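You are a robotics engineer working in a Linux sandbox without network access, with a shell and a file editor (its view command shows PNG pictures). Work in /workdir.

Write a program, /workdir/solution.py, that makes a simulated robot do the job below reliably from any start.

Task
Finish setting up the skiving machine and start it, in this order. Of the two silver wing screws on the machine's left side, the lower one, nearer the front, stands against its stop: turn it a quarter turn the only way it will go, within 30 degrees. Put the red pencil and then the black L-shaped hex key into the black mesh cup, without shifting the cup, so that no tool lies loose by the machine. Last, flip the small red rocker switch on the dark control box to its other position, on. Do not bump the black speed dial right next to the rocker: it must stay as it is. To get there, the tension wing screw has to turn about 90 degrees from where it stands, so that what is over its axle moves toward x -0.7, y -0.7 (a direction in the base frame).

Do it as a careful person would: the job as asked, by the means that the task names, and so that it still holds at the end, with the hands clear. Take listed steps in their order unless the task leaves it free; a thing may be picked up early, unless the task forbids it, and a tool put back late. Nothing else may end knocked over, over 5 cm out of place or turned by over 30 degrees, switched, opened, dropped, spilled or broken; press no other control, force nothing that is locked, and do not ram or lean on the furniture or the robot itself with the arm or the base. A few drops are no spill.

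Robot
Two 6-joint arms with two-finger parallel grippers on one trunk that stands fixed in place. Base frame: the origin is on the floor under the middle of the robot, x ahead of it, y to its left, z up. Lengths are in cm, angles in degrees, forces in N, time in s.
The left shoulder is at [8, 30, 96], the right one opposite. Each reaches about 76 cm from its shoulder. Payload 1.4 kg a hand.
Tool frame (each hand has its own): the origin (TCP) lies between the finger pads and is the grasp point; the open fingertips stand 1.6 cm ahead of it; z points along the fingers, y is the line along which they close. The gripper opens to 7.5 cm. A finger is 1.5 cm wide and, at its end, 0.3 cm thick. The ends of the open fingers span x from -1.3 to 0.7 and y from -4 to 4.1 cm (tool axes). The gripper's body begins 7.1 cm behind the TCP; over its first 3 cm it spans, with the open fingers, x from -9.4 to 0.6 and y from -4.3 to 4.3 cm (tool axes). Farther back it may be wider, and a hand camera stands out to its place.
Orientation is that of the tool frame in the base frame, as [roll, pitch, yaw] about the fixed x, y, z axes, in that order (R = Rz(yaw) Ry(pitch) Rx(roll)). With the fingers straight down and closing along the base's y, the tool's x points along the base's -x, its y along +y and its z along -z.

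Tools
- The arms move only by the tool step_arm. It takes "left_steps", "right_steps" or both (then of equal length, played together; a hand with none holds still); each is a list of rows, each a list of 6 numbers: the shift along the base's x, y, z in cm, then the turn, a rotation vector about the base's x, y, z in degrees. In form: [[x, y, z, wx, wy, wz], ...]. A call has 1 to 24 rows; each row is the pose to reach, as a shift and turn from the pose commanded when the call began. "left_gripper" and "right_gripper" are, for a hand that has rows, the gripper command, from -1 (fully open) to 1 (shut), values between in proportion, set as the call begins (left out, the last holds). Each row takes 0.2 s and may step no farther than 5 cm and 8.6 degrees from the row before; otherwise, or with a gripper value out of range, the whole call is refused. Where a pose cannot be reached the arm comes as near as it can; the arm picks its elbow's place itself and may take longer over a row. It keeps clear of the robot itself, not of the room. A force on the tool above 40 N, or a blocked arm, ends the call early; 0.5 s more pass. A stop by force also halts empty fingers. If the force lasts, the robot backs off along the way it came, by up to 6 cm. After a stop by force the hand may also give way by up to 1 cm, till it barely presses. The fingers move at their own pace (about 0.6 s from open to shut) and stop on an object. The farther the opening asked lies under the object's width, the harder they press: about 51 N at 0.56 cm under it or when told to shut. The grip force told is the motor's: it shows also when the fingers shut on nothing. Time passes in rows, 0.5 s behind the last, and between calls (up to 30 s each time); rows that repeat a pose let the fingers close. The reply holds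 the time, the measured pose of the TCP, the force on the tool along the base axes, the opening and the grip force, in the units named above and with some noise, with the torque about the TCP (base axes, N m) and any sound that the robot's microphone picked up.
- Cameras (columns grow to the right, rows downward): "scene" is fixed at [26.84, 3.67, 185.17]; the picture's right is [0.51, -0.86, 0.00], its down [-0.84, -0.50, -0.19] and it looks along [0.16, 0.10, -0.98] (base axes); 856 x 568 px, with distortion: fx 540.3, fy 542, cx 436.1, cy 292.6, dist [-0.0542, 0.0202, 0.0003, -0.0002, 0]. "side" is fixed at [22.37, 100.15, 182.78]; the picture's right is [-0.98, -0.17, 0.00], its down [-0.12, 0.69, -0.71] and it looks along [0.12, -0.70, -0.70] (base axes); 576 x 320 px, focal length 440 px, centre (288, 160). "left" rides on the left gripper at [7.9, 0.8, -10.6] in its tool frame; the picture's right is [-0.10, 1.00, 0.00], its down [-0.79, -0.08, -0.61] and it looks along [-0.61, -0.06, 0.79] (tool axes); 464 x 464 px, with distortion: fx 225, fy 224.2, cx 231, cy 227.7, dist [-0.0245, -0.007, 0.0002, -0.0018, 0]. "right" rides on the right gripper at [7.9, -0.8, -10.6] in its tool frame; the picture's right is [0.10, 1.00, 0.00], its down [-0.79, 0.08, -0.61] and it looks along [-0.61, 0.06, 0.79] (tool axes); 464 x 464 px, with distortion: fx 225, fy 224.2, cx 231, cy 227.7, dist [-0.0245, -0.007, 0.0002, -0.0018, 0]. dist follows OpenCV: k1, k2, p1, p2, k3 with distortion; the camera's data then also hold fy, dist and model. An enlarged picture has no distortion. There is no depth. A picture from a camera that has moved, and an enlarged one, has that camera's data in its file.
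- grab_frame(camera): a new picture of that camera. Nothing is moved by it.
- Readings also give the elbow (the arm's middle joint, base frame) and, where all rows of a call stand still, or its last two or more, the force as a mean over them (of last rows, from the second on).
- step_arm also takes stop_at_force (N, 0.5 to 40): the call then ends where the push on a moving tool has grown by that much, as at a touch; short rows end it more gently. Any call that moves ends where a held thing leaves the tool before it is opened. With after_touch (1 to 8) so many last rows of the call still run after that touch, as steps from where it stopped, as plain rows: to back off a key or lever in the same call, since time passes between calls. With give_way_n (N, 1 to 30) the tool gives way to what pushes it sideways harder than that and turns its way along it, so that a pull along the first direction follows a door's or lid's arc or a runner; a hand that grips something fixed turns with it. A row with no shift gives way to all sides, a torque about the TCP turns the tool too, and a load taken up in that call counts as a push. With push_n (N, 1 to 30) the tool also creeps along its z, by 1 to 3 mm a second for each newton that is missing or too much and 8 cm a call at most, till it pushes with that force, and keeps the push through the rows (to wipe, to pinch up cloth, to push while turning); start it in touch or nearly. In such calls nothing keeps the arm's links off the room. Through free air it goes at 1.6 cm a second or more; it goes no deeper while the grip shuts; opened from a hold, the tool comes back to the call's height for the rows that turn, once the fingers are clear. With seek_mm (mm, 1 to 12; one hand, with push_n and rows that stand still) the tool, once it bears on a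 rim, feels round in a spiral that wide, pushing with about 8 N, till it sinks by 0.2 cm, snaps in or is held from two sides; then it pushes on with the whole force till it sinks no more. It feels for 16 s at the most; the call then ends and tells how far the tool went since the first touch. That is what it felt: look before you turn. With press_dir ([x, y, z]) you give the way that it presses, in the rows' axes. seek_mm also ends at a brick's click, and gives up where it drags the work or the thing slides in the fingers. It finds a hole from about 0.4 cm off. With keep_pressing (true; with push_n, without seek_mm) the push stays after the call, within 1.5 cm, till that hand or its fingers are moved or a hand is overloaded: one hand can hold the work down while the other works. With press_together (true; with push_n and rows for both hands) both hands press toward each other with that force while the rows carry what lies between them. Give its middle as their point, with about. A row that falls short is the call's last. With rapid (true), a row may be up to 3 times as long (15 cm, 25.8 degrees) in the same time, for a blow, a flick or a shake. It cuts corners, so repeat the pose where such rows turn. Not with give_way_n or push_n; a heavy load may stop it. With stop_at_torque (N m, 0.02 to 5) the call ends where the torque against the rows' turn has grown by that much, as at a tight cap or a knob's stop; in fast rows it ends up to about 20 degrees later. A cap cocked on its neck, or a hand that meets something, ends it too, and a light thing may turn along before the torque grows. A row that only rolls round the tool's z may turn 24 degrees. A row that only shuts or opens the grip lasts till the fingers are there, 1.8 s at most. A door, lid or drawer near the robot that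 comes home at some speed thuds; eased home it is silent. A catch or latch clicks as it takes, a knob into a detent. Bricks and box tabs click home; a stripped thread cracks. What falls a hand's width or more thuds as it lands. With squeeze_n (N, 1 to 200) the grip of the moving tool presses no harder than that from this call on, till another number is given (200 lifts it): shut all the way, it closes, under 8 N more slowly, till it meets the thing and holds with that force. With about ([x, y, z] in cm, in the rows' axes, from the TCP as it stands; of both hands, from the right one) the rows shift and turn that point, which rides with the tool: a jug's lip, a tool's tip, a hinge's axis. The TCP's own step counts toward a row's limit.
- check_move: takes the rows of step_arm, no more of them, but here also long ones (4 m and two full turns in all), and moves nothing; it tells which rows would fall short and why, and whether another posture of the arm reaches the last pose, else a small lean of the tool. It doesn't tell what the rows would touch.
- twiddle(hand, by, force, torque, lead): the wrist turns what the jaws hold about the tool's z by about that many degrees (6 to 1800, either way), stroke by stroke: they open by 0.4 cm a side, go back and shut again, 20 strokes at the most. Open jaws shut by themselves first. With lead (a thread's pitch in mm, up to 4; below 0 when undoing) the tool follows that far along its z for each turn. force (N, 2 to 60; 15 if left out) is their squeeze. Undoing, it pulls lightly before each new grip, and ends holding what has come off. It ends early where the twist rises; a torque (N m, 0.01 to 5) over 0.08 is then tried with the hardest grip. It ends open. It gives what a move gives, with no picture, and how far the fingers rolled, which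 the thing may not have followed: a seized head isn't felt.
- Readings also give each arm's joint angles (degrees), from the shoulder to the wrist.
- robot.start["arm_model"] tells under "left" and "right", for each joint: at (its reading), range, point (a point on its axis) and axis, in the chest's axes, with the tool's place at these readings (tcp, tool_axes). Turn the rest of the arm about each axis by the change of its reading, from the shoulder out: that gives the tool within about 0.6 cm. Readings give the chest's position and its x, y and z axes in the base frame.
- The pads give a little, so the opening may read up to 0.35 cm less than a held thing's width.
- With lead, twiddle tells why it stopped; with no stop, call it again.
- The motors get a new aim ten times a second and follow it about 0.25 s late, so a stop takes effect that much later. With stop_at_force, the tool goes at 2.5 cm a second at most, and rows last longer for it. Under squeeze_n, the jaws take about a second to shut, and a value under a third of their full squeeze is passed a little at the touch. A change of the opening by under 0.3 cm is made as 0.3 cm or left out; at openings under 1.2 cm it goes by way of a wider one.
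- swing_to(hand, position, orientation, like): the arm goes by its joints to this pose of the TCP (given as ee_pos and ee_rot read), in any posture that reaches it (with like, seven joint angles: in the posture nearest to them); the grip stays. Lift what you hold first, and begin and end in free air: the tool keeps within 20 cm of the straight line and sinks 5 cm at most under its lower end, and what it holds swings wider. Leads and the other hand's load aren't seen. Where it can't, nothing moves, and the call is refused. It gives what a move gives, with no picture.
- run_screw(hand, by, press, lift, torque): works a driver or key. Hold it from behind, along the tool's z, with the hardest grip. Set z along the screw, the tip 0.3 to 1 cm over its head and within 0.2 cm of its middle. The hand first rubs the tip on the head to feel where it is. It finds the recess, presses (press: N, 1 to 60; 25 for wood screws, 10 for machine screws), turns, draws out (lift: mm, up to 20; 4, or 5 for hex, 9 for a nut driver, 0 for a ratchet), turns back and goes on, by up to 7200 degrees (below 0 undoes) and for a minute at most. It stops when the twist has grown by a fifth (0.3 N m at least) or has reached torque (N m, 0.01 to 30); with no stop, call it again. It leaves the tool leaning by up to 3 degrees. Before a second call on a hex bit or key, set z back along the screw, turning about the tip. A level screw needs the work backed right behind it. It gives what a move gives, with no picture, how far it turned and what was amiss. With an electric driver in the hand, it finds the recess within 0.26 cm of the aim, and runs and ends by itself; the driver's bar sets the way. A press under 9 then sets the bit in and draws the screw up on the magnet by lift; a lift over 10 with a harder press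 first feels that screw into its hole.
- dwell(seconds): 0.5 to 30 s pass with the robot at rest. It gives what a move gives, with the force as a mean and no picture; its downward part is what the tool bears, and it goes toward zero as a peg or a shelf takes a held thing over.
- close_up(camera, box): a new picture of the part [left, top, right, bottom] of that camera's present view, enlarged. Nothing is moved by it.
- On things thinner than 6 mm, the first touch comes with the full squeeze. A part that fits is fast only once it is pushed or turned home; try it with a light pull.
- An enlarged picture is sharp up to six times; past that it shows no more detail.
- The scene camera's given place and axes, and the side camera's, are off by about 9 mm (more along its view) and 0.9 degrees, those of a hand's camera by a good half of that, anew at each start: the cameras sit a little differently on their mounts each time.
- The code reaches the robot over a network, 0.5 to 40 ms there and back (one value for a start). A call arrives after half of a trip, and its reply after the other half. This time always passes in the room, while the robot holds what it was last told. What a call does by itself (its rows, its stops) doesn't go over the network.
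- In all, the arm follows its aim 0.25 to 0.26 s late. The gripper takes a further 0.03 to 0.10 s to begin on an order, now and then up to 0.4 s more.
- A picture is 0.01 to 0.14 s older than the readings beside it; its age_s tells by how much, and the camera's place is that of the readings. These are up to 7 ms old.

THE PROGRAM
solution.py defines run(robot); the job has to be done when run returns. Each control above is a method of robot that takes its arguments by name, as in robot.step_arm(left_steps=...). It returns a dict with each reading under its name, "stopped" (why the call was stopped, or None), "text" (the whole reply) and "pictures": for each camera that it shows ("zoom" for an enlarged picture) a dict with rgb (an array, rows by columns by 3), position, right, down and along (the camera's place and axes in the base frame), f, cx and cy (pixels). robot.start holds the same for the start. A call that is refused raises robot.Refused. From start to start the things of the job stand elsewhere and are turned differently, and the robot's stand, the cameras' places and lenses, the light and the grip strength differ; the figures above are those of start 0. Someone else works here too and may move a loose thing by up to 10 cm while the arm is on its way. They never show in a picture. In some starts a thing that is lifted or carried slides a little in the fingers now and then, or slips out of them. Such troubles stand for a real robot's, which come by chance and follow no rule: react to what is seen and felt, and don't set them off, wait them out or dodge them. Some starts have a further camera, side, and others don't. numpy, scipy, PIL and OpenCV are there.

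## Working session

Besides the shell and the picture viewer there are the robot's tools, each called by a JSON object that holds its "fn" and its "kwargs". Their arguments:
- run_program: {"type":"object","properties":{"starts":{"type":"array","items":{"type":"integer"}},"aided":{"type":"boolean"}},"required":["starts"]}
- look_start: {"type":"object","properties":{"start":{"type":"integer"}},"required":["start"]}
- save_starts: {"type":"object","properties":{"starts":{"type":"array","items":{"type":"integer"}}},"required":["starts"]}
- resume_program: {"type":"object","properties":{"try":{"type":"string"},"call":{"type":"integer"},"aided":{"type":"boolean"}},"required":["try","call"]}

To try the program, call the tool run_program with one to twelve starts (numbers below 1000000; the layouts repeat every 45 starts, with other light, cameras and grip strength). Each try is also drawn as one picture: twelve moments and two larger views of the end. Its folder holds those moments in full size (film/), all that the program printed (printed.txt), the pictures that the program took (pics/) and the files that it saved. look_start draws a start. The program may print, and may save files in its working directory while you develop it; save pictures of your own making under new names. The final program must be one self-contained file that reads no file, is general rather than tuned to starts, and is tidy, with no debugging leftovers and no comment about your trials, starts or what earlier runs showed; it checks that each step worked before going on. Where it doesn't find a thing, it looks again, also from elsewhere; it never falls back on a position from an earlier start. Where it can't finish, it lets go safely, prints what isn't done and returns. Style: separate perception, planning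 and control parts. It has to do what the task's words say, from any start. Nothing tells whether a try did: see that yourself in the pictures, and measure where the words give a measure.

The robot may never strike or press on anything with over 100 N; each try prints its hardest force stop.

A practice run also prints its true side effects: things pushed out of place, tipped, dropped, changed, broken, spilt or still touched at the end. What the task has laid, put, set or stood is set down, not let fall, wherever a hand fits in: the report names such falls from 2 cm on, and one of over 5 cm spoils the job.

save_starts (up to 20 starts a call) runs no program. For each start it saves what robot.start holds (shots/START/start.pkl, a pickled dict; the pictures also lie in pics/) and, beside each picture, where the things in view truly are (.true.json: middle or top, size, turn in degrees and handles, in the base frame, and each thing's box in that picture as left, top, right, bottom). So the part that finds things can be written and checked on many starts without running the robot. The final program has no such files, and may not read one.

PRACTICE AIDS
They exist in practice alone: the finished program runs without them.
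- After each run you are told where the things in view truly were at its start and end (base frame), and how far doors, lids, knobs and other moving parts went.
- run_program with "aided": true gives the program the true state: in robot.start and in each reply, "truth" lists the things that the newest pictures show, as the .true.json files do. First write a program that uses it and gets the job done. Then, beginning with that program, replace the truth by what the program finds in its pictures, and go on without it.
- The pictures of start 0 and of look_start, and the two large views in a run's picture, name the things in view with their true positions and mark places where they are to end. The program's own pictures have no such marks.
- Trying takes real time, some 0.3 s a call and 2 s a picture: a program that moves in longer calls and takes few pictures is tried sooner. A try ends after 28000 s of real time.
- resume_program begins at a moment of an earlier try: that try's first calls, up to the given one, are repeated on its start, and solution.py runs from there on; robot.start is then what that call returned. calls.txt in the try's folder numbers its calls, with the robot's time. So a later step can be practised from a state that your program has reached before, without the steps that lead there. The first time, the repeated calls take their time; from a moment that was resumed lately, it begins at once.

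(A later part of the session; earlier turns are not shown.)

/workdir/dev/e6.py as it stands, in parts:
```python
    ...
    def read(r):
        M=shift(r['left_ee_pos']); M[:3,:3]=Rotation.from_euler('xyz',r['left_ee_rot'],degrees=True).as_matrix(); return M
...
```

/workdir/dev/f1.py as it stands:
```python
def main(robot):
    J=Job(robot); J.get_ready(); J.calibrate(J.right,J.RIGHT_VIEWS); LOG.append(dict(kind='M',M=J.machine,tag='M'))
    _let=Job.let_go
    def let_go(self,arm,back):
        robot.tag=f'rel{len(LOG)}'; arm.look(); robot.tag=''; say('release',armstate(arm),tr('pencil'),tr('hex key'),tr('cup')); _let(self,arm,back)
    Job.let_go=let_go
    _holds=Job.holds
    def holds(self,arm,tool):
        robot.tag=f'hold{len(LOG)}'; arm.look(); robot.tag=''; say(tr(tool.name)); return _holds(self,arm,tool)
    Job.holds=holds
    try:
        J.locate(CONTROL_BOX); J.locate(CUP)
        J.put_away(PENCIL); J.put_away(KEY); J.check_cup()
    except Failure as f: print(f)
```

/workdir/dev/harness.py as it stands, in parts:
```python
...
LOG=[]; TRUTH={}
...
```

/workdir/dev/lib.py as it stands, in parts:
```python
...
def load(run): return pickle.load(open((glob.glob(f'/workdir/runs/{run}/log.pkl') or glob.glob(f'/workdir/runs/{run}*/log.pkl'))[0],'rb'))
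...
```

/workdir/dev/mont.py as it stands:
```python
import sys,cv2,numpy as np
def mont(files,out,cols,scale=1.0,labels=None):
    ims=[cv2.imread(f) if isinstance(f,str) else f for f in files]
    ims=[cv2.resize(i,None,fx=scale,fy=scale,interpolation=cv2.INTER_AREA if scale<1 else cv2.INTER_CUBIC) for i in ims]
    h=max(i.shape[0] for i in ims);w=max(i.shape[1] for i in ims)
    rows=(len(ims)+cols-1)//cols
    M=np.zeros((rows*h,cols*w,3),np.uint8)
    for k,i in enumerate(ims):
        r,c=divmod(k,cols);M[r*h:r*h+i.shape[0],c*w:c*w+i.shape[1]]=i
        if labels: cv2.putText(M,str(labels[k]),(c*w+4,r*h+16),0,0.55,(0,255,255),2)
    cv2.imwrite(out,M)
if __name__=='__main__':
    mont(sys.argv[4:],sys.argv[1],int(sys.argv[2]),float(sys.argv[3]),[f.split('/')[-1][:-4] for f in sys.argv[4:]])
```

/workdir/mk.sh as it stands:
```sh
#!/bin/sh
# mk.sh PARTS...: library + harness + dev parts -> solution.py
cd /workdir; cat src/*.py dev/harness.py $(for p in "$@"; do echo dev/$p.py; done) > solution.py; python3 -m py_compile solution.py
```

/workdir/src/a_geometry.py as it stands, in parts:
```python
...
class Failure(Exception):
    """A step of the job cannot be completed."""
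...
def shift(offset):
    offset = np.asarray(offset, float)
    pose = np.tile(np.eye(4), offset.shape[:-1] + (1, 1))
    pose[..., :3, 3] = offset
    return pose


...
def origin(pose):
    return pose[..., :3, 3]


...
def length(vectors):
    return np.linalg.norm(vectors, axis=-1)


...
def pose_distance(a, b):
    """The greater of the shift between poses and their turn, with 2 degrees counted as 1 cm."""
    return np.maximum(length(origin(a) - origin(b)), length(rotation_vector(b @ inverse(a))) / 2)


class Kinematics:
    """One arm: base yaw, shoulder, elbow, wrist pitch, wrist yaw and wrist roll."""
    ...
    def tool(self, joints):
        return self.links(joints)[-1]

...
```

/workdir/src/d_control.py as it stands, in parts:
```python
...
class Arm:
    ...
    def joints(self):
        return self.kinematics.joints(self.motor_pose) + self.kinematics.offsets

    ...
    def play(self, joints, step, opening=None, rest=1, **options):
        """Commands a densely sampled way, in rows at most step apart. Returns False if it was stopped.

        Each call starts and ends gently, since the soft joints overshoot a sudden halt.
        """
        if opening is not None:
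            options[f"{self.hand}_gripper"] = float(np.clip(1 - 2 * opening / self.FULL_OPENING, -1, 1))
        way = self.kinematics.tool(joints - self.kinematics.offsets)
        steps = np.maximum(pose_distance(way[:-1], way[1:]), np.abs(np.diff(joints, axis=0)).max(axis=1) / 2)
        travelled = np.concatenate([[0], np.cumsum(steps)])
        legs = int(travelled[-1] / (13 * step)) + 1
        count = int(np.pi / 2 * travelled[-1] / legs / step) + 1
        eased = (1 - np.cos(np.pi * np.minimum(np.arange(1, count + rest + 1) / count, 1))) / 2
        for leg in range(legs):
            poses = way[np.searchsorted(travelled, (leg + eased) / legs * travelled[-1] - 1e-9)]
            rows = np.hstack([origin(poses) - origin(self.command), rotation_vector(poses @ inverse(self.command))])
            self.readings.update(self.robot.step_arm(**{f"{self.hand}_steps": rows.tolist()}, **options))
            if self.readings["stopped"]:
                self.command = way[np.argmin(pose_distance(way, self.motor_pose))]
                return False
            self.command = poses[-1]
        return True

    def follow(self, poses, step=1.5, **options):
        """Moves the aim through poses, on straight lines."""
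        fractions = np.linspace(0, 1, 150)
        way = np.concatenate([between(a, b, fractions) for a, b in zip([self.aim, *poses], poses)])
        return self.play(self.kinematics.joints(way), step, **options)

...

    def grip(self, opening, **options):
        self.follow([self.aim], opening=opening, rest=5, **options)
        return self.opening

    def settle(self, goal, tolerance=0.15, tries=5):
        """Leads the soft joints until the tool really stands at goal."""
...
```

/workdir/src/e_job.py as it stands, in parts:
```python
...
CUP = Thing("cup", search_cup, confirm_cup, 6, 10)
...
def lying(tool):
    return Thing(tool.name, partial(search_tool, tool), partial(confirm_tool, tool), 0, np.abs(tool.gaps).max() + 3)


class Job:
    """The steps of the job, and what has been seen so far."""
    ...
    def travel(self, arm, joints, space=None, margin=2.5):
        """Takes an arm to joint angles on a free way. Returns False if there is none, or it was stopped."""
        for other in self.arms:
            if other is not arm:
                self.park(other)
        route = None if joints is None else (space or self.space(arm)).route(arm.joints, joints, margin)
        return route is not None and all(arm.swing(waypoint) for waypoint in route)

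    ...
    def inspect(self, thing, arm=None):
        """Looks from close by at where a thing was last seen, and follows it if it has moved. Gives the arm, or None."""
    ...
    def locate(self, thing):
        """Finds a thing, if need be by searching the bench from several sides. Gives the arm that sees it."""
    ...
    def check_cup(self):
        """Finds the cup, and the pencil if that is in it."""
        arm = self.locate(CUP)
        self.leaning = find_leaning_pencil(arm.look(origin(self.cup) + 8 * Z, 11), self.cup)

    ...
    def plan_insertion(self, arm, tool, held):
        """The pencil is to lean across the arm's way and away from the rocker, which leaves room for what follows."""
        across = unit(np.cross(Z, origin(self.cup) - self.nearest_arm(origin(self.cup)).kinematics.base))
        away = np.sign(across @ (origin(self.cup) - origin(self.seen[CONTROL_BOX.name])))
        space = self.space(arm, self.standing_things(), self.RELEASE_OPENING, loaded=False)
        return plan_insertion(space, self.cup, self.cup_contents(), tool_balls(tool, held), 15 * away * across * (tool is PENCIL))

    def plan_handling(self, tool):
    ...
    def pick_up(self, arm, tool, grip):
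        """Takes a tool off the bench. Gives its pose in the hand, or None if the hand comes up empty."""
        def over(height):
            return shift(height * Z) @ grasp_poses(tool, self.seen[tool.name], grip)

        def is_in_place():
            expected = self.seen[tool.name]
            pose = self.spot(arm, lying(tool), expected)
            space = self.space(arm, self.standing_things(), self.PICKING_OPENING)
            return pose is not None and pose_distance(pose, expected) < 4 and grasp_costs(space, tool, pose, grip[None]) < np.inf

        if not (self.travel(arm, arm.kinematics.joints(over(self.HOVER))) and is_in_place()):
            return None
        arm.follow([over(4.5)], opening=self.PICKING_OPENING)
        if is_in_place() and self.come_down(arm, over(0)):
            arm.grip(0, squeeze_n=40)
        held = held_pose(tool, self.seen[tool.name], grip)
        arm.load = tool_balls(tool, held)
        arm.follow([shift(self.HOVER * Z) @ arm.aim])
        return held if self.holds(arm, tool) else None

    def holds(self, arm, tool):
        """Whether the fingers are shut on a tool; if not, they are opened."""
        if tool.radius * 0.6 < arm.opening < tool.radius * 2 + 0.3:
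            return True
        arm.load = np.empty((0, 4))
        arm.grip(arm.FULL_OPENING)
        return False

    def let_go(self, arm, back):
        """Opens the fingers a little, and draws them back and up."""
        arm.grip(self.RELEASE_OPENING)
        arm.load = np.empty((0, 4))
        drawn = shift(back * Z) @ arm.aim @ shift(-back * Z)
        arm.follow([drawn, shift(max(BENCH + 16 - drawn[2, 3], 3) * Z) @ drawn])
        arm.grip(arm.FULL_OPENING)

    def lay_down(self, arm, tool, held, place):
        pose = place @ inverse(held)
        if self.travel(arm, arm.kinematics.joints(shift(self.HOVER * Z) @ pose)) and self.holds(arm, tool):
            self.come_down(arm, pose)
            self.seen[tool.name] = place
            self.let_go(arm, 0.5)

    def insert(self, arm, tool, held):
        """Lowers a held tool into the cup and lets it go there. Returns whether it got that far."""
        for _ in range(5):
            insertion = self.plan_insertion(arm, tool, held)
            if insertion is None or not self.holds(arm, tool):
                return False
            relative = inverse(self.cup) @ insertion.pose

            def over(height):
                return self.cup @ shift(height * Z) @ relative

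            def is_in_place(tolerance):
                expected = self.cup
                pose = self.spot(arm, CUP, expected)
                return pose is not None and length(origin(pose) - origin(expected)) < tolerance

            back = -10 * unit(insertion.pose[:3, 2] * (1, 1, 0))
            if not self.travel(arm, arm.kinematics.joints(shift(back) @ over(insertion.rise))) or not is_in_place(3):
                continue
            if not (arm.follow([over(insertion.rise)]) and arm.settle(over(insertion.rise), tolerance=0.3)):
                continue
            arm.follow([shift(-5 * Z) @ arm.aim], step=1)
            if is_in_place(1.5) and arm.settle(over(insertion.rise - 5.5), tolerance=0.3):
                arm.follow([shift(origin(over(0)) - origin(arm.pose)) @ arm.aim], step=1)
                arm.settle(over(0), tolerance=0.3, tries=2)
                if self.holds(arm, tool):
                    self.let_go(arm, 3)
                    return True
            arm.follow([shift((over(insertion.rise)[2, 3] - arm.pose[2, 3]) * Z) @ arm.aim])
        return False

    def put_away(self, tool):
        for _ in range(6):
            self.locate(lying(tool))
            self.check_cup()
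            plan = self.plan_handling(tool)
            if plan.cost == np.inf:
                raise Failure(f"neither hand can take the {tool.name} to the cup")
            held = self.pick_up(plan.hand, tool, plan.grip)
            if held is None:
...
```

View /workdir/v/a.png

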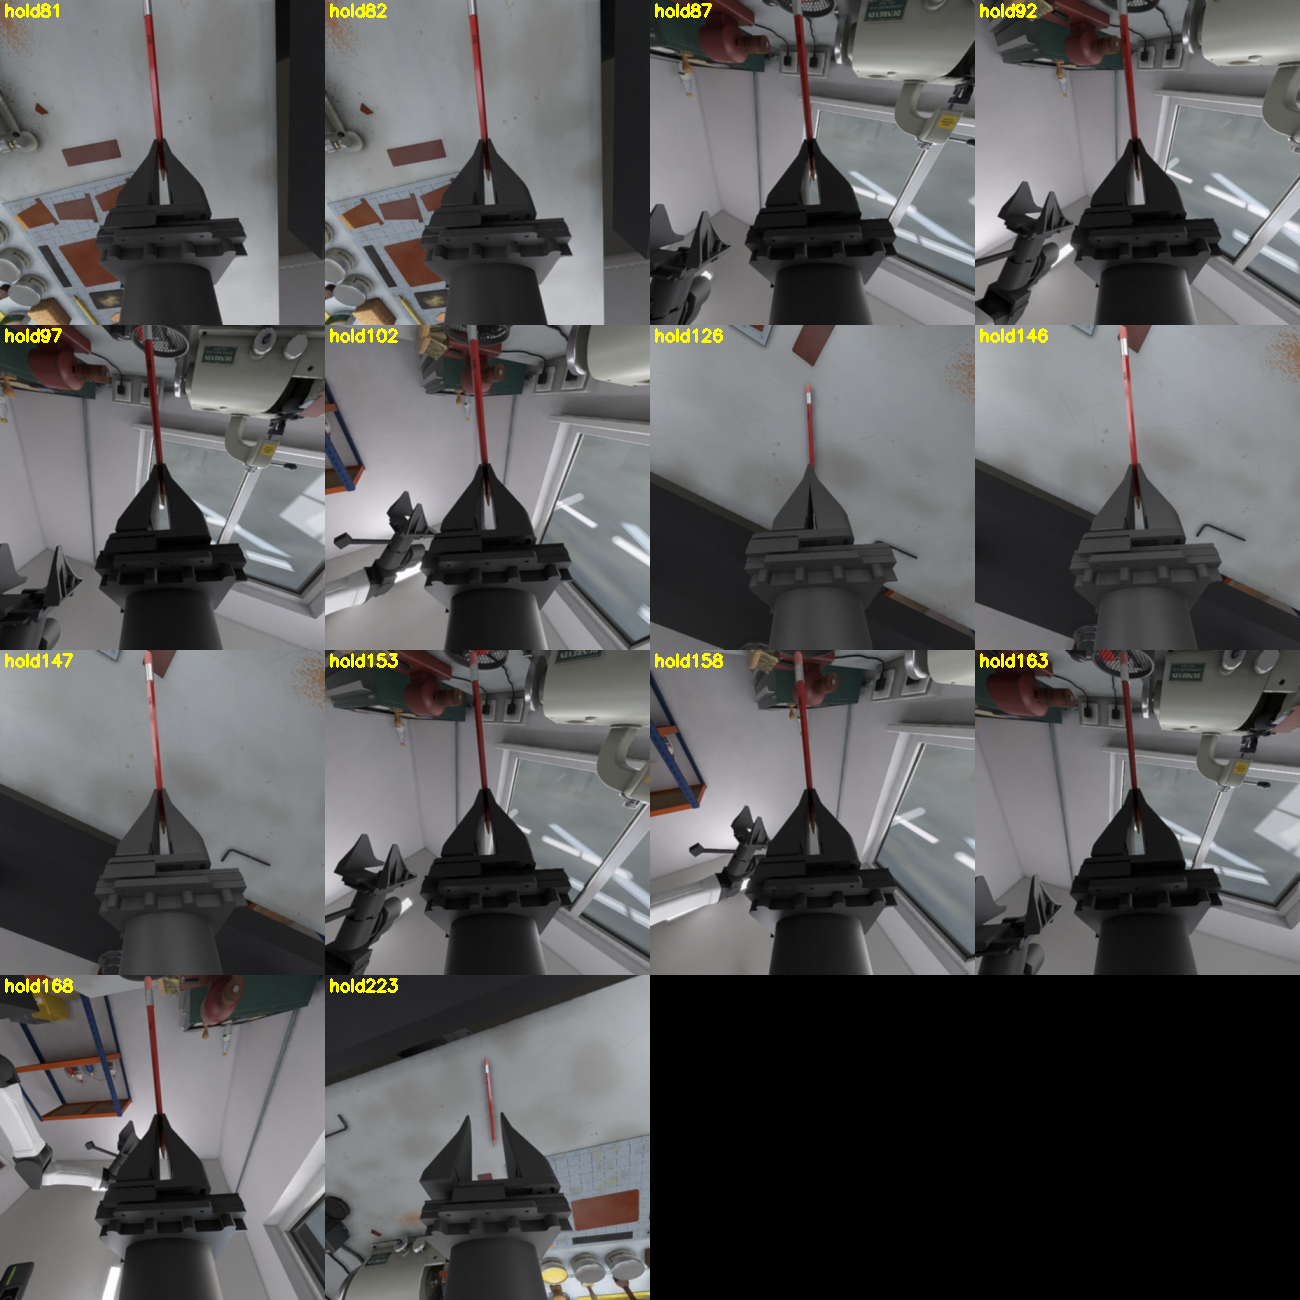

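```bash
cd /workdir; python3 - <<'E'
s=open('src/d_control.py').read()
s=s.replace('''                self.command = way[np.argmin(pose_distance(way, self.motor_pose))]
''','''                on_way = "row's line" in self.readings["stopped"]
                self.command = way[np.argmin(pose_distance(way, self.motor_pose))] if on_way else self.motor_pose
''')
s=s.replace('''    def grip(self, opening, **options):
        self.follow([self.aim], opening=opening, rest=5, **options)
''','''    def grip(self, opening, press=0.0, **options):
        """Works the fingers, while the aim sinks by press."""
        self.follow([shift(-press * Z) @ self.aim], opening=opening, rest=5, **options)
''')
open('src/d_control.py','w').write(s)
s=open('src/e_job.py').read()
s=s.replace("arm.grip(0, squeeze_n=40)","arm.grip(0, press=0.7, squeeze_n=40)")
a=s.index("    def insert(");
s=s[:a]+'''    def insert(self, arm, tool, held):
        """Lowers a held tool into the cup and lets it go there. Returns whether it got that far."""
        for _ in range(4):
            if not (self.inspect(CUP, arm) and self.holds(arm, tool)):
                return False
            insertion = self.plan_insertion(arm, tool, held)
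            if insertion is None:
                return False
            cup, goal = self.cup, insertion.pose
            hover = shift(insertion.rise * Z) @ goal
            if not (self.travel(arm, arm.kinematics.joints(hover)) and arm.settle(hover, tolerance=0.3)):
                continue
            if arm.follow([shift(-6.5 * Z) @ arm.aim], step=1):
                pose = self.spot(arm, CUP, cup)
                if True or pose is not None and length(origin(pose) - origin(cup)) < 1.5:
                    arm.follow([shift(origin(goal) - origin(arm.pose)) @ arm.aim], step=1)
                    arm.settle(goal, tolerance=0.3, tries=2)
                    if self.holds(arm, tool):
                        self.let_go(arm, 3)
                        return True
            arm.follow([shift((hover[2, 3] - arm.pose[2, 3]) * Z) @ arm.aim])
        return False

    def put_away(self, tool):
        for _ in range(6):
            self.locate(lying(tool))
            self.check_cup()
            plan = self.plan_handling(tool)
            if plan.cost == np.inf:
                raise Failure(f"neither hand can take the {tool.name} to the cup")
            arm, held = plan.hand, self.pick_up(plan.hand, tool, plan.grip)
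            if held is None:
                continue
            if plan.lay is None and self.insert(arm, tool, held):
                return
            if self.holds(arm, tool):
                self.lay_down(arm, tool, held, self.seen[tool.name] if plan.lay is None else plan.lay)
        raise Failure(f"the {tool.name} does not get into the cup")
'''
open('src/e_job.py','w').write(s)
s=open('dev/f1.py').read()
s=s.replace("    try:\n","""    _spot=Job.spot
    def spot(self,arm,thing,expected=None):
        if len(arm.load): robot.tag=f'in{len(LOG)}'
        r=_spot(self,arm,thing,expected); robot.tag=''; return r
    Job.spot=spot
    _cc=Job.check_cup
    def cc(self): _cc(self); LOG[-1]['tag']=f'cup{len(LOG)}'
    Job.check_cup=cc
    try:
""")
open('dev/f1.py','w').write(s)
E
./mk.sh f1
```

```text
(no output)
```

{"fn": "run_program", "kwargs": {"starts": [3,6], "aided": true}}

```text
start 3: the program ran to its end; ended at 255 s after 143 calls; force stops 0; side effects: none; picture: runs/016_start3/film.png
truly, at the start (base frame, cm): tension wing screw middle [75.9, 14.5, 83.3], turned to -180.0 degrees (shut -180.0, open 180.0); pencil middle [36.5, 12.6, 78.4], turned 80.0 degrees; pen pot middle [46.4, -26.7, 82.9], turned -143.0 degrees; hex key middle [25.2, -13.9, 78.2], turned 94.0 degrees; skiver switch middle [53.2, -32.3, 83.1], turned to 9.0 degrees (shut 9.0, open -9.0); speed dial middle [53.0, -37.4, 83.4], turned to -45.0 degrees (shut -45.0, open 45.0); brown leather middle [46.4, 27.8, 78.4], turned to -0.0 degrees (shut 0.0, open 80.0); tan leather pocket middle [49.5, 28.0, 78.4], turned -86.0 degrees; brown leather middle [52.5, 28.2, 78.4], turned to -0.0 degrees (shut 0.0, open 80.0); brown leather middle [56.5, 28.9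, 78.4], turned to -0.0 degrees (shut 0.0, open 80.0); chestnut trial strip middle [51.0, 17.5, 78.1], turned -94.0 degrees; chestnut leather pocket middle [59.5, 28.5, 78.4], turned -97.0 degrees; chestnut leather offcut middle [58.1, -20.0, 78.1], turned -140.0 degrees; brown leather middle [62.5, 28.1, 78.4], turned to -0.0 degrees (shut 0.0, open 80.0); roller tilt knob middle [60.9, 12.3, 82.9], turned to 0.0 degrees (shut -180.0, open 180.0); brown leather middle [66.5, 27.5, 78.4], turned to 0.0 degrees (shut 0.0, open 80.0)
truly, at the end (base frame, cm): tension wing screw middle [75.9, 14.5, 83.3], turned to -180.0 degrees (shut -180.0, open 180.0); pencil middle [46.9, -24.9, 85.7], turned 107.0 degrees; pen pot middle [46.4, -26.6, 82.9], turned -143.0 degrees; hex key middle [46.2, -26.0, 82.9], turned -131.0 degrees; skiver switch middle [53.2, -32.3, 83.1], turned to 9.0 degrees (shut 9.0, open -9.0); speed dial middle [53.0, -37.4, 83.4], turned to -45.0 degrees (shut -45.0, open 45.0); chestnut leather offcut middle [58.1, -20.0, 78.1], turned -140.0 degrees; spindle feed knob middle [60.8, -10.5, 80.8], turned to 0.0 degrees (shut -180.0, open 180.0); wide knurled knob middle [61.2, -4.8, 81.3], turned to 0.0 degrees (shut -180.0, open 180.0); hand wheel middle [70.0, -27.0, 84.6], turned to 0.0 degrees (shut 0.0, open 360.0); small knurled knob middle [62.0, 5.4, 83.9], turned to 0.0 degrees (shut -180.0, open 180.0); burnishing wheel middle [63.0, -50.8, 87.5], turned to 0.0 degrees (shut 0.0, open 360.0); bare spindle middle [70.0, -2.0, 84.6], turned to 0.0 degrees (shut 0.0, open 360.0); brown leather middle [62.9, 7.0, 87.9], turned to 0.6 degrees (shut 0.0, open 80.0); tan leather offcut middle [56.6, 8.0, 78.1], turned -60.0 degrees; tan leather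 pocket middle [65.7, 7.0, 89.2], turned -90.0 degrees
truly, parts that move: tension wing screw turns from -180 (shut) to 180 (open) degrees: -180 at the start, -180 to -180 on the way, -180 at the end; skiver switch turns from 9 (shut) to -9 (open) degrees: 9 at the start, 9 to 9 on the way, 9 at the end; speed dial turns from -45 (shut) to 45 (open) degrees: -45 at the start, -45 to -45 on the way, -45 at the end; brown leather turns from 0 (shut) to 80 (open) degrees: -0 at the start, -0 to -0 on the way, -0 at the end; brown leather turns from 0 (shut) to 80 (open) degrees: -0 at the start, -0 to -0 on the way, -0 at the end; brown leather turns from 0 (shut) to 80 (open) degrees: -0 at the start, -0 to -0 on the way, -0 at the end; brown leather turns from 0 (shut) to 80 (open) degrees: -0 at the start, -0 to -0 on the way, -0 at the end; roller tilt knob turns from -180 (shut) to 180 (open) degrees: 0 at the start, 0 to 0 on the way, 0 at the end

start 6: the program ran to its end; ended at 510 s after 325 calls; force stops 0; side effects: none; picture: runs/016_start6/film.png
truly, at the start (base frame, cm): tension wing screw middle [75.9, 14.5, 83.3], turned to -180.0 degrees (shut -180.0, open 180.0); pencil middle [34.1, 13.8, 78.4], turned 8.0 degrees; pen pot middle [41.9, -7.5, 82.9], turned -8.0 degrees; hex key middle [26.3, -7.3, 78.2], turned 3.0 degrees; skiver switch middle [53.2, -32.3, 83.1], turned to 9.0 degrees (shut 9.0, open -9.0); speed dial middle [53.0, -37.4, 83.4], turned to -45.0 degrees (shut -45.0, open 45.0); brown leather middle [46.4, 27.8, 78.4], turned to -0.0 degrees (shut 0.0, open 80.0); tan leather pocket middle [49.5, 28.0, 78.4], turned -86.0 degrees; brown leather middle [52.5, 28.2, 78.4], turned to -0.0 degrees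 (shut 0.0, open 80.0); chestnut leather offcut middle [50.2, -20.0, 78.1], turned -140.0 degrees; chestnut trial strip middle [51.0, 17.5, 78.1], turned -94.0 degrees; brown leather middle [56.5, 28.9, 78.4], turned to -0.0 degrees (shut 0.0, open 80.0); chestnut leather pocket middle [59.5, 28.5, 78.4], turned -97.0 degrees; brown leather middle [62.5, 28.1, 78.4], turned to -0.0 degrees (shut 0.0, open 80.0); tan leather offcut middle [48.7, 8.0, 78.1], turned -60.0 degrees; roller tilt knob middle [60.9, 12.3, 82.9], turned to 0.0 degrees (shut -180.0, open 180.0)
truly, at the end (base frame, cm): tension wing screw middle [75.9, 14.5, 83.3], turned to -180.0 degrees (shut -180.0, open 180.0); pencil middle [34.1, 13.8, 78.4], turned 8.0 degrees; pen pot middle [41.9, -7.5, 82.9], turned -8.0 degrees; hex key middle [26.3, -7.3, 78.2], turned 3.0 degrees; skiver switch middle [53.2, -32.3, 83.1], turned to 9.0 degrees (shut 9.0, open -9.0); speed dial middle [53.0, -37.4, 83.4], turned to -45.0 degrees (shut -45.0, open 45.0); brown leather middle [46.4, 27.8, 78.4], turned to -0.0 degrees (shut 0.0, open 80.0); tan leather pocket middle [49.5, 28.0, 78.4], turned -86.0 degrees; brown leather middle [52.5, 28.2, 78.4], turned to -0.0 degrees (shut 0.0, open 80.0); brown leather middle [56.5, 28.9, 78.4], turned to -0.0 degrees (shut 0.0, open 80.0); gridded work mat middle [59.5, 48.5, 78.1], turned -90.0 degrees; chestnut lining panel middle [50.5, 58.5, 78.4], turned -95.0 degrees; tan back panel middle [62.8, 44.5, 78.4], turned -88.0 degrees; chestnut leather pocket middle [59.5, 28.5, 78.4], turned -97.0 degrees; brown leather middle [62.5, 28.1, 78.4], turned to -0.0 degrees (shut 0.0, open 80.0); foot lift lever middle [67.3, 5.7, 103.7], turned to -0.0 degrees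 (shut 0.0, open 60.0)
truly, parts that move: tension wing screw turns from -180 (shut) to 180 (open) degrees: -180 at the start, -180 to -180 on the way, -180 at the end; skiver switch turns from 9 (shut) to -9 (open) degrees: 9 at the start, 9 to 9 on the way, 9 at the end; speed dial turns from -45 (shut) to 45 (open) degrees: -45 at the start, -45 to -45 on the way, -45 at the end; brown leather turns from 0 (shut) to 80 (open) degrees: -0 at the start, -0 to -0 on the way, -0 at the end; brown leather turns from 0 (shut) to 80 (open) degrees: -0 at the start, -0 to -0 on the way, -0 at the end; brown leather turns from 0 (shut) to 80 (open) degrees: -0 at the start, -0 to -0 on the way, -0 at the end; brown leather turns from 0 (shut) to 80 (open) degrees: -0 at the start, -0 to -0 on the way, -0 at the end; roller tilt knob turns from -180 (shut) to 180 (open) degrees: 0 at the start, 0 to 0 on the way, 0 at the end
the pencil is nowhere to be seen
```

```bash
cd /workdir; cat runs/016_start3/trace.txt | cut -c1-200 | tail -n +10; python3 dev/lib.py 016_start3 5 0.7; head -24 runs/016_start6/trace.txt | cut -c1-200
```

```text
63   spot L pencil = <[37.1 12.5 78.4] -98> (0.92 1.00) T[36.5, 12.6, 78.4] 80.0 0
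65   spot L pencil = <[37.2 12.2 78.4] -99> (1.00) T[36.5, 12.6, 78.4] 80.0 0
68    spot R cup = <[ 47.1 -26.5  77.9] 0> (73/0.79) T[46.4, -26.7, 82.9] -143.0 0
69   check_cup = None 0.19 None T[36.5, 12.6, 78.4] 80.0 0
69   plan_handling pencil = (L [-4.1  0.   0.  20.   0.   0. ] None 0.01) 
69   > pick_up L pencil [-4.1  0.   0.  20.   0.   0. ]
72    spot L pencil = <[37.  13.  78.4] -100> (0.98) T[36.5, 12.6, 78.4] 80.0 0
74    spot L pencil = <[37.1 12.7 78.4] -99> (0.98) T[36.5, 12.6, 78.4] 80.0 0
77     touch <[37.8 17.3 77.9] -99> 6 = True <[37.9 17.3 79.7] -99> aim-[-0.2 -0.2 -0. ] w3.24 F[0.  0.2 0.5] stopped in row 7 (left hand): the force on the tool changed 
77    come_down L <[37.8 17.3 79.4] -99> = True <[37.9 17.3 79.7] -99> aim-[-0.2 -0.2 -0. ] w3.24 F[0.  0.2 0.5] stopped in row 7 (left hand): the force on the tool changed 
80    T[36.4, 12.6, 88.0] 81.0 2
80    holds L pencil = True <[37.8 17.3 89.5] -99> aim-[-0.1 -0.1  0.5] w0.6 F[ 0.1  0.1 -3.2] 
80   pick_up = <[4.  0.  2.5] -0> 
80   > insert L pencil <[4.  0.  2.5] -0>
83    spot L cup = <[ 47.  -26.8  78.5] 0> (51/0.54) T[46.4, -26.7, 82.9] -143.0 0
84    T[45.0, -22.5, 92.9] 62.0 6
84    holds L pencil = True <[ 47.2 -18.   94.2] -127> aim-[-0.4 -0.2 -0.5] w0.57 F[-6.8  4.9 -2.1] 
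92    spot L cup = None (15/0.39) T[46.4, -26.7, 82.9] -143.0 0
94    T[45.8, -25.9, 87.4] 103.0 100
94    holds L pencil = True <[ 45.1 -23.8  92.2] -160> aim-[-0.3 -0.1 -0.8] w0.57 F[ 0.5 -1.5  1.5] 
95    release <[ 45.1 -23.8  92.2] -160> aim-[-0.3 -0.1 -0.8] w0.57 F[ 0.5 -1.5  1.5]  T[45.8, -25.9, 87.4] 103.0 100 T[25.2, -13.9, 78.2] 94.0 0 T[46.4, -26.7, 82.9] -143.0 0
98   insert = True 
98  put_away = None 
98  > put_away hex key
101   spot L hex key = None (0.52) T[25.2, -13.9, 78.2] 94.0 0
103   spot L hex key = None (0.29) T[25.2, -13.9, 78.2] 94.0 0
108   spot R hex key = <[ 27.2 -14.2  78.2] 95> (0.97 0.99) T[25.2, -13.9, 78.2] 94.0 0
110   spot R hex key = <[ 27.4 -13.8  78.2] 97> (0.99) T[25.2, -13.9, 78.2] 94.0 0
112    spot R cup = <[ 47.2 -26.7  78.1] 0> (62/0.69) T[46.4, -26.7, 82.9] -143.0 0
113   check_cup = None 0.99 <[ 46.4 -25.2  85.6] 120> T[45.2, -25.4, 85.6] 117.0 115
113   plan_handling hex key = (R [-3.5  0.   0.  20.   0.   0. ] None 1.93) 
113   > pick_up R hex key [-3.5  0.   0.  20.   0.   0. ]
116    spot R hex key = <[ 27.2 -14.   78.2] 95> (0.99) T[25.2, -13.9, 78.2] 94.0 0
118    spot R hex key = <[ 27.2 -14.   78.2] 95> (0.99) T[25.2, -13.9, 78.2] 94.0 0
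121     touch <[ 27.5 -18.   77.9] 95> 6 = True <[ 27.5 -18.1  79.7] 94> aim-[-0.3 -0.1  0.1] w3.15 F[ 1.6 -1.   0.2] stopped in row 8 (right hand): the force on the tool changed
121    come_down R <[ 27.5 -18.   79.4] 95> = True <[ 27.5 -18.1  79.7] 94> aim-[-0.3 -0.1  0.1] w3.15 F[ 1.6 -1.   0.2] stopped in row 8 (right hand): the force on the tool changed
124    T[24.8, -13.8, 88.2] 93.0 1
124    holds R hex key = True <[ 27.2 -18.   89.7] 94> aim-[-0.1 -0.2  0.4] w0.42 F[ 0.9 -0.2 -2.4] 
124   pick_up = <[ 3.4 -0.   2.5] -0> 
124   > insert R hex key <[ 3.4 -0.   2.5] -0>
127    spot R cup = <[ 47.  -26.8  77.9] 0> (57/0.63) T[46.4, -26.7, 82.9] -143.0 0
128    T[40.9, -27.7, 92.7] 76.0 27
128    holds R hex key = True <[ 41.3 -32.4  93.9] 86> aim-[-0.2 -0.4  0.1] w0.42 F[-2.8  2.2 -0.5] 
134    spot R cup = None (33/0.42) T[46.4, -26.7, 82.9] -143.0 0
136    T[46.2, -27.5, 84.7] 171.0 85
136    holds R hex key = True <[ 46.  -27.8  89.3] -144> aim-[-0.4 -0.1 -0.3] w0.42 F[ 0.8 -2.1  2.3] 
137    release <[ 46.  -27.8  89.3] -144> aim-[-0.4 -0.1 -0.3] w0.42 F[ 0.8 -2.1  2.3]  T[45.6, -25.3, 85.6] 121.0 115 T[46.2, -27.5, 84.7] 171.0 85 T[46.4, -26.7, 82.9] -143.0 0
140   insert = True 
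140  put_away = None 
143   spot R cup = <[ 47.1 -26.4  78.1] 0> (61/0.68) T[46.4, -26.6, 82.9] -143.0 0
144  check_cup = None 0.97 <[ 47.8 -24.5  85.8] 104> T[46.9, -24.9, 85.7] 107.0 108
38  spot L control box = None (5/0.07) T[53.2, -32.3, 83.1] None None
41  spot L control box = None (27/0.46) T[53.2, -32.3, 83.1] None None
45  spot R control box = None (17/0.28) T[53.2, -32.3, 83.1] None None
48  spot R control box = <[ 52.5 -34.3  77.7] -1> (52/0.64) T[53.2, -32.3, 83.1] None None
50  spot R control box = <[ 52.5 -34.1  77.8] -1> (51/0.62) T[53.2, -32.3, 83.1] None None
53  spot L cup = None () T[41.9, -7.5, 82.9] -8.0 0
56  spot L cup = <[42.4 -8.5 77.9] 0> (70/0.61) T[41.9, -7.5, 82.9] -8.0 0
59  spot R cup = <[41.9 -8.5 78.2] 0> (80/0.87) T[41.9, -7.5, 82.9] -8.0 0
59  > put_away pencil
63   spot L pencil = <[34.9 12.9 78.4] -173> (0.96 0.99) T[34.1, 13.8, 78.4] 8.0 0
65   spot L pencil = <[35.1 12.9 78.4] -174> (1.00) T[34.1, 13.8, 78.4] 8.0 0
68    spot R cup = <[41.9 -8.5 78.2] 0> (81/0.88) T[41.9, -7.5, 82.9] -8.0 0
69   check_cup = None 0.06 None T[34.1, 13.8, 78.4] 8.0 0
69   plan_handling pencil = (R [  4.1   0.  180.   20.  -14.    0. ] None 0.32) 
69   > pick_up R pencil [  4.1   0.  180.   20.  -14.    0. ]
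73    spot R pencil = <[34.6 13.9 78.4] -172> (0.99) T[34.1, 13.8, 78.4] 8.0 0
75    spot R pencil = <[34.5 14.  78.4] -172> (0.99) T[34.1, 13.8, 78.4] 8.0 0
81     touch <[29.9 13.5 77.9] -6> 6 = False <[30.  13.8 80.6] -7> aim-[-0.1 -0.2 -2. ] w3.24 F[0.3 1.1 1.9] 
82     touch <[29.9 13.5 77.9] -6> 6 = False <[30.  13.8 80.6] -7> aim-[-0.3 -0.5 -4.7] w3.24 F[-0.3  0.2  2.3] 
83     touch <[29.9 13.5 77.9] -6> 6 = False <[30.  13.8 80.6] -7> aim-[-0.4 -0.9 -7.3] w3.24 F[-1.2  0.2  0.5] 
83    come_down R <[29.9 13.5 79.4] -6> = False <[30.  13.8 80.6] -7> aim-[-0.4 -0.9 -7.3] w3.24 F[-1.2  0.2  0.5] 
85    T[34.1, 13.8, 78.4] 8.0 0
86    holds R pencil = False <[29.9 13.4 90. ] -6> aim-[-0.2 -0.4 -5.7] w7.44 F[ 0.6  2.  -1.4] 
86   pick_up = None 
```

View /workdir/v/a.png

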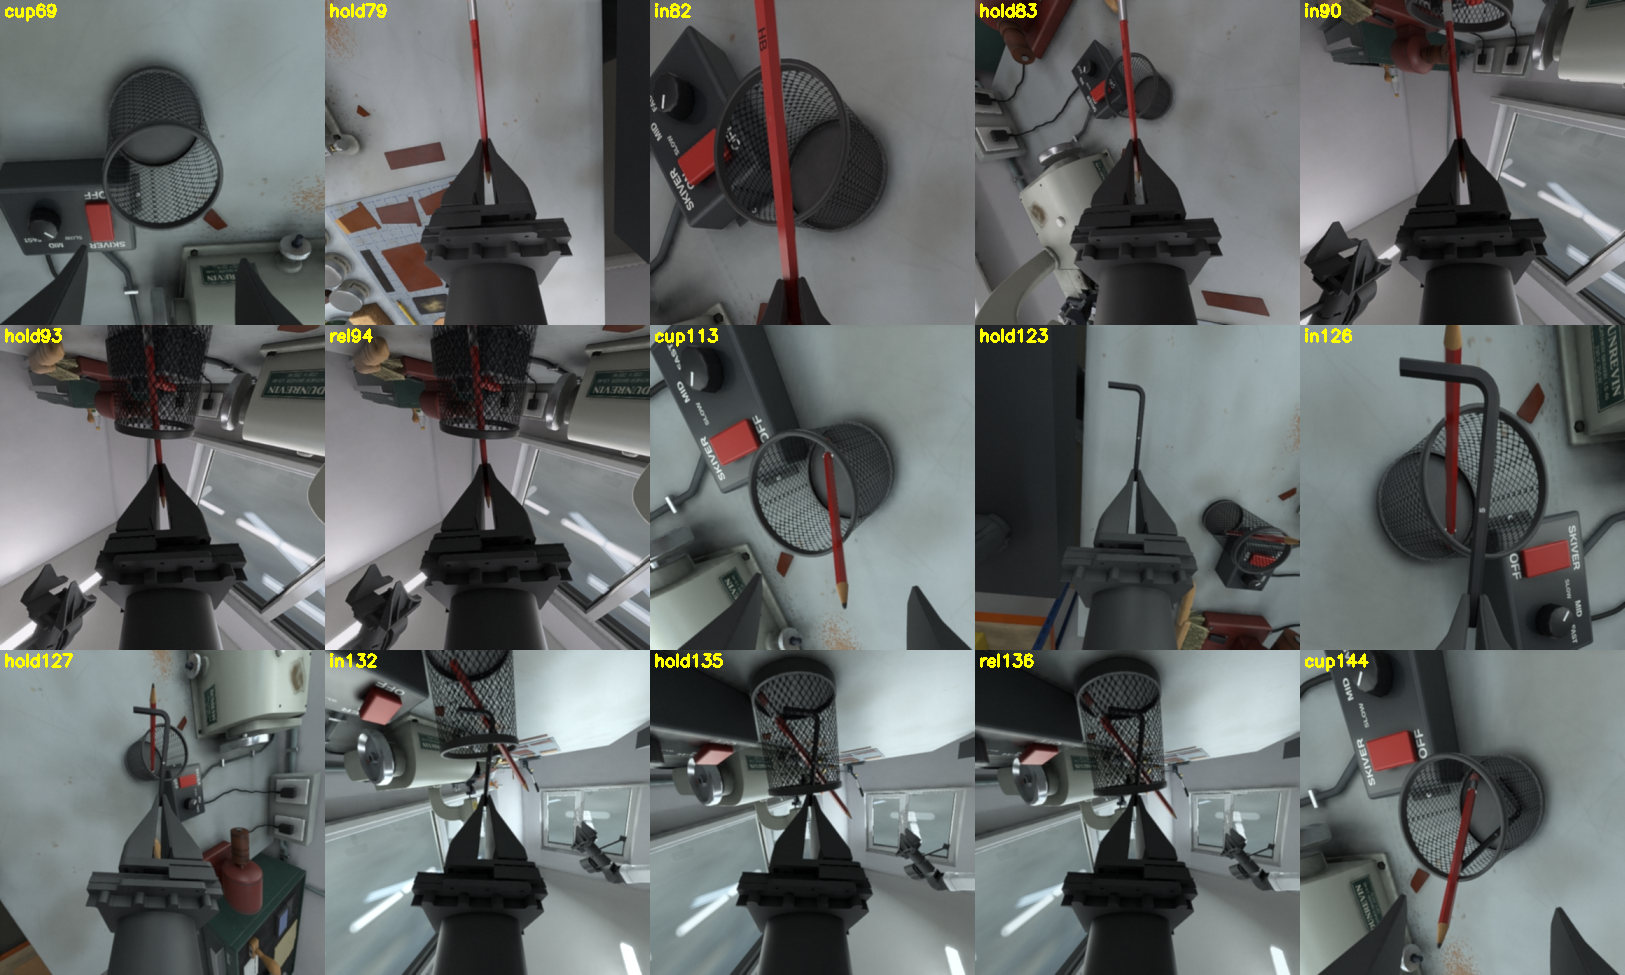

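```bash
cd /workdir; python3 - <<'E'
import sys; sys.path.insert(0,'dev')
from lib import *
L=load('016_start6'); K=Kinematics('right')
for i in range(72,92):
    e=L[i]
    if e['kind']!='step_arm': print(i,e['kind']); continue
    r=e['r']; k=[k for k in e['kw'] if 'steps' in k][0]
    print(i,k[0],np.array(e['kw'][k][-1]).round(1),r['right_ee_pos'],r['right_joint angles'],r['stopped'],[l for l in r['text'].split('\n') if not l.startswith(('left','right','t:','chest'))])
E
sed -n 24,40p runs/016_start6/trace.txt | cut -c1-200
```

```text
72 close_up
73 r [-0.5  0.8 -6.5 -0.  -0.   2. ] [28.67, 15.02, 84.82] [74.1, 48.0, 0.0, 72.9, 51.9, 109.2, -104.1] None []
74 close_up
75 r [-0.1  0.1 -2.   0.   0.  -0.7] [28.55, 15.28, 83.01] [74.3, 49.7, 0.0, 74.2, 48.7, 109.2, -103.9] None []
76 r [-0.1 -0.2 -1.3 -0.8 -0.1 -0.2] [28.34, 14.95, 81.21] [74.6, 51.8, 0.0, 74.4, 47.9, 109.5, -103.4] None []
77 r [ 0.1  0.2  0.5  0.6 -0.2  0.1] [28.38, 14.99, 81.26] [74.6, 51.8, 0.0, 74.4, 47.8, 109.5, -103.4] None []
78 r [ 0.1  0.1  0.4  0.5 -0.1  0.1] [28.45, 14.96, 81.29] [74.5, 51.8, 0.0, 74.4, 47.9, 109.5, -103.4] None []
79 r [-0.   0.1  0.4  0.5 -0.1  0.2] [28.45, 15.17, 81.59] [74.6, 51.4, 0.0, 74.4, 47.6, 109.6, -103.6] None []
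80 r [-0.  -0.1 -3.4  0.   0.   0. ] [28.54, 15.45, 80.92] [74.5, 51.5, 0.0, 76.3, 44.1, 109.6, -103.7] None []
81 r [-0.1 -0.3 -2.7  0.   0.   0. ] [28.54, 15.45, 80.91] [74.5, 51.5, 0.0, 76.3, 44.1, 109.6, -103.7] None []
82 r [-0.1 -0.3 -2.7  0.   0.   0. ] [28.54, 15.44, 80.9] [74.5, 51.5, 0.0, 76.3, 44.1, 109.6, -103.7] None []
83 r [-0.  -0.  10.9  0.  -0.   0. ] [28.38, 14.97, 89.98] [74.6, 45.8, 0.0, 64.9, 63.2, 109.6, -103.8] None []
84 close_up
85 r [-0. -0. -0. -0.  0. -0.] [28.4, 15.02, 90.24] [74.6, 45.5, 0.0, 64.9, 63.2, 109.6, -103.8] None []
86 r [ 18.4 -28.7  19.9  41.1  -0.8 -86.6] [46.88, -13.18, 110.4] [31.0, 28.6, 0.0, 43.7, 82.2, 100.8, -53.6] None []
87 r [-12.9 -24.9  15.8  44.5 -20.5 -81.8] [45.96, -23.76, 116.2] [15.9, 22.3, 0.0, 37.8, 86.9, 98.0, -37.3] None []
88 l [ -0.4 -18.3 -28.2 -48.7  26.3   0.4] [45.96, -23.76, 116.21] [15.9, 22.3, 0.0, 37.8, 86.9, 98.0, -37.3] None []
89 close_up
90 l [  0.4  18.3  28.2  48.7 -26.3  -0.4] [45.95, -23.77, 116.22] [15.9, 22.3, 0.0, 37.8, 86.9, 98.0, -37.2] None []
91 r [  6.3  32.6 -23.3  -8.4  31.4  53.6] [46.94, -23.05, 115.89] [15.8, 24.4, 0.0, 35.5, 86.5, 96.0, -38.3] None []
86   pick_up = None 
90   spot L pencil = <[35.2 12.7 78.4] -172> (0.99) T[34.1, 13.8, 78.4] 8.0 0
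93    spot R cup = <[42.1 -9.5 78.3] 0> (119/0.84) T[41.9, -7.5, 82.9] -8.0 0
94   check_cup = None 0.07 None T[34.1, 13.8, 78.4] 8.0 0
94   plan_handling pencil = (R [  4.1   0.  180.   20.  -14.    0. ] None 0.35) 
94   > pick_up R pencil [  4.1   0.  180.   20.  -14.    0. ]
97    spot R pencil = <[34.9 13.4 78.4] -173> (0.99) T[34.1, 13.8, 78.4] 8.0 0
99    spot R pencil = <[34.9 13.3 78.4] -172> (0.77) T[34.1, 13.8, 78.4] 8.0 0
117     touch <[30.3 12.8 77.9] -6> 6 = True <[20.6  4.9 89.7] -15> aim-[ -8.1 -18.1 -40.9] w3.19 F[ 0.6  1.3 -0.9] stopped in row 15 (right hand): the force on the tool change
118     touch <[30.3 12.8 77.9] -6> 6 = True <[21.   5.1 88.7] -15> aim-[ -8.6 -18.2 -40. ] w3.19 F[ 0.7  2.8 -0.2] stopped in row 7 (right hand): the force on the tool changed
119     touch <[30.3 12.8 77.9] -6> 6 = True <[21.3  5.2 88.4] -15> aim-[ -8.9 -18.4 -39.6] w3.19 F[ 0.6  0.9 -2.2] stopped in row 6 (right hand): the force on the tool changed
119    come_down R <[30.3 12.8 79.4] -6> = False <[21.3  5.2 88.4] -15> aim-[ -8.9 -18.4 -39.6] w3.19 F[ 0.6  0.9 -2.2] stopped in row 6 (right hand): the force on the tool changed
121    T[34.1, 13.8, 78.4] 8.0 0
122    holds R pencil = False <[21.4  5.1 99.3] -15> aim-[ -8.9 -18.2 -39.5] w7.46 F[-0.2  1.1 -1.8] 
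122   pick_up = None 
127   spot L pencil = <[35.  13.  78.4] -173> (1.00) T[34.1, 13.8, 78.4] 8.0 0
131    spot R cup = None (0/0.00) T[41.9, -7.5, 82.9] -8.0 0
```

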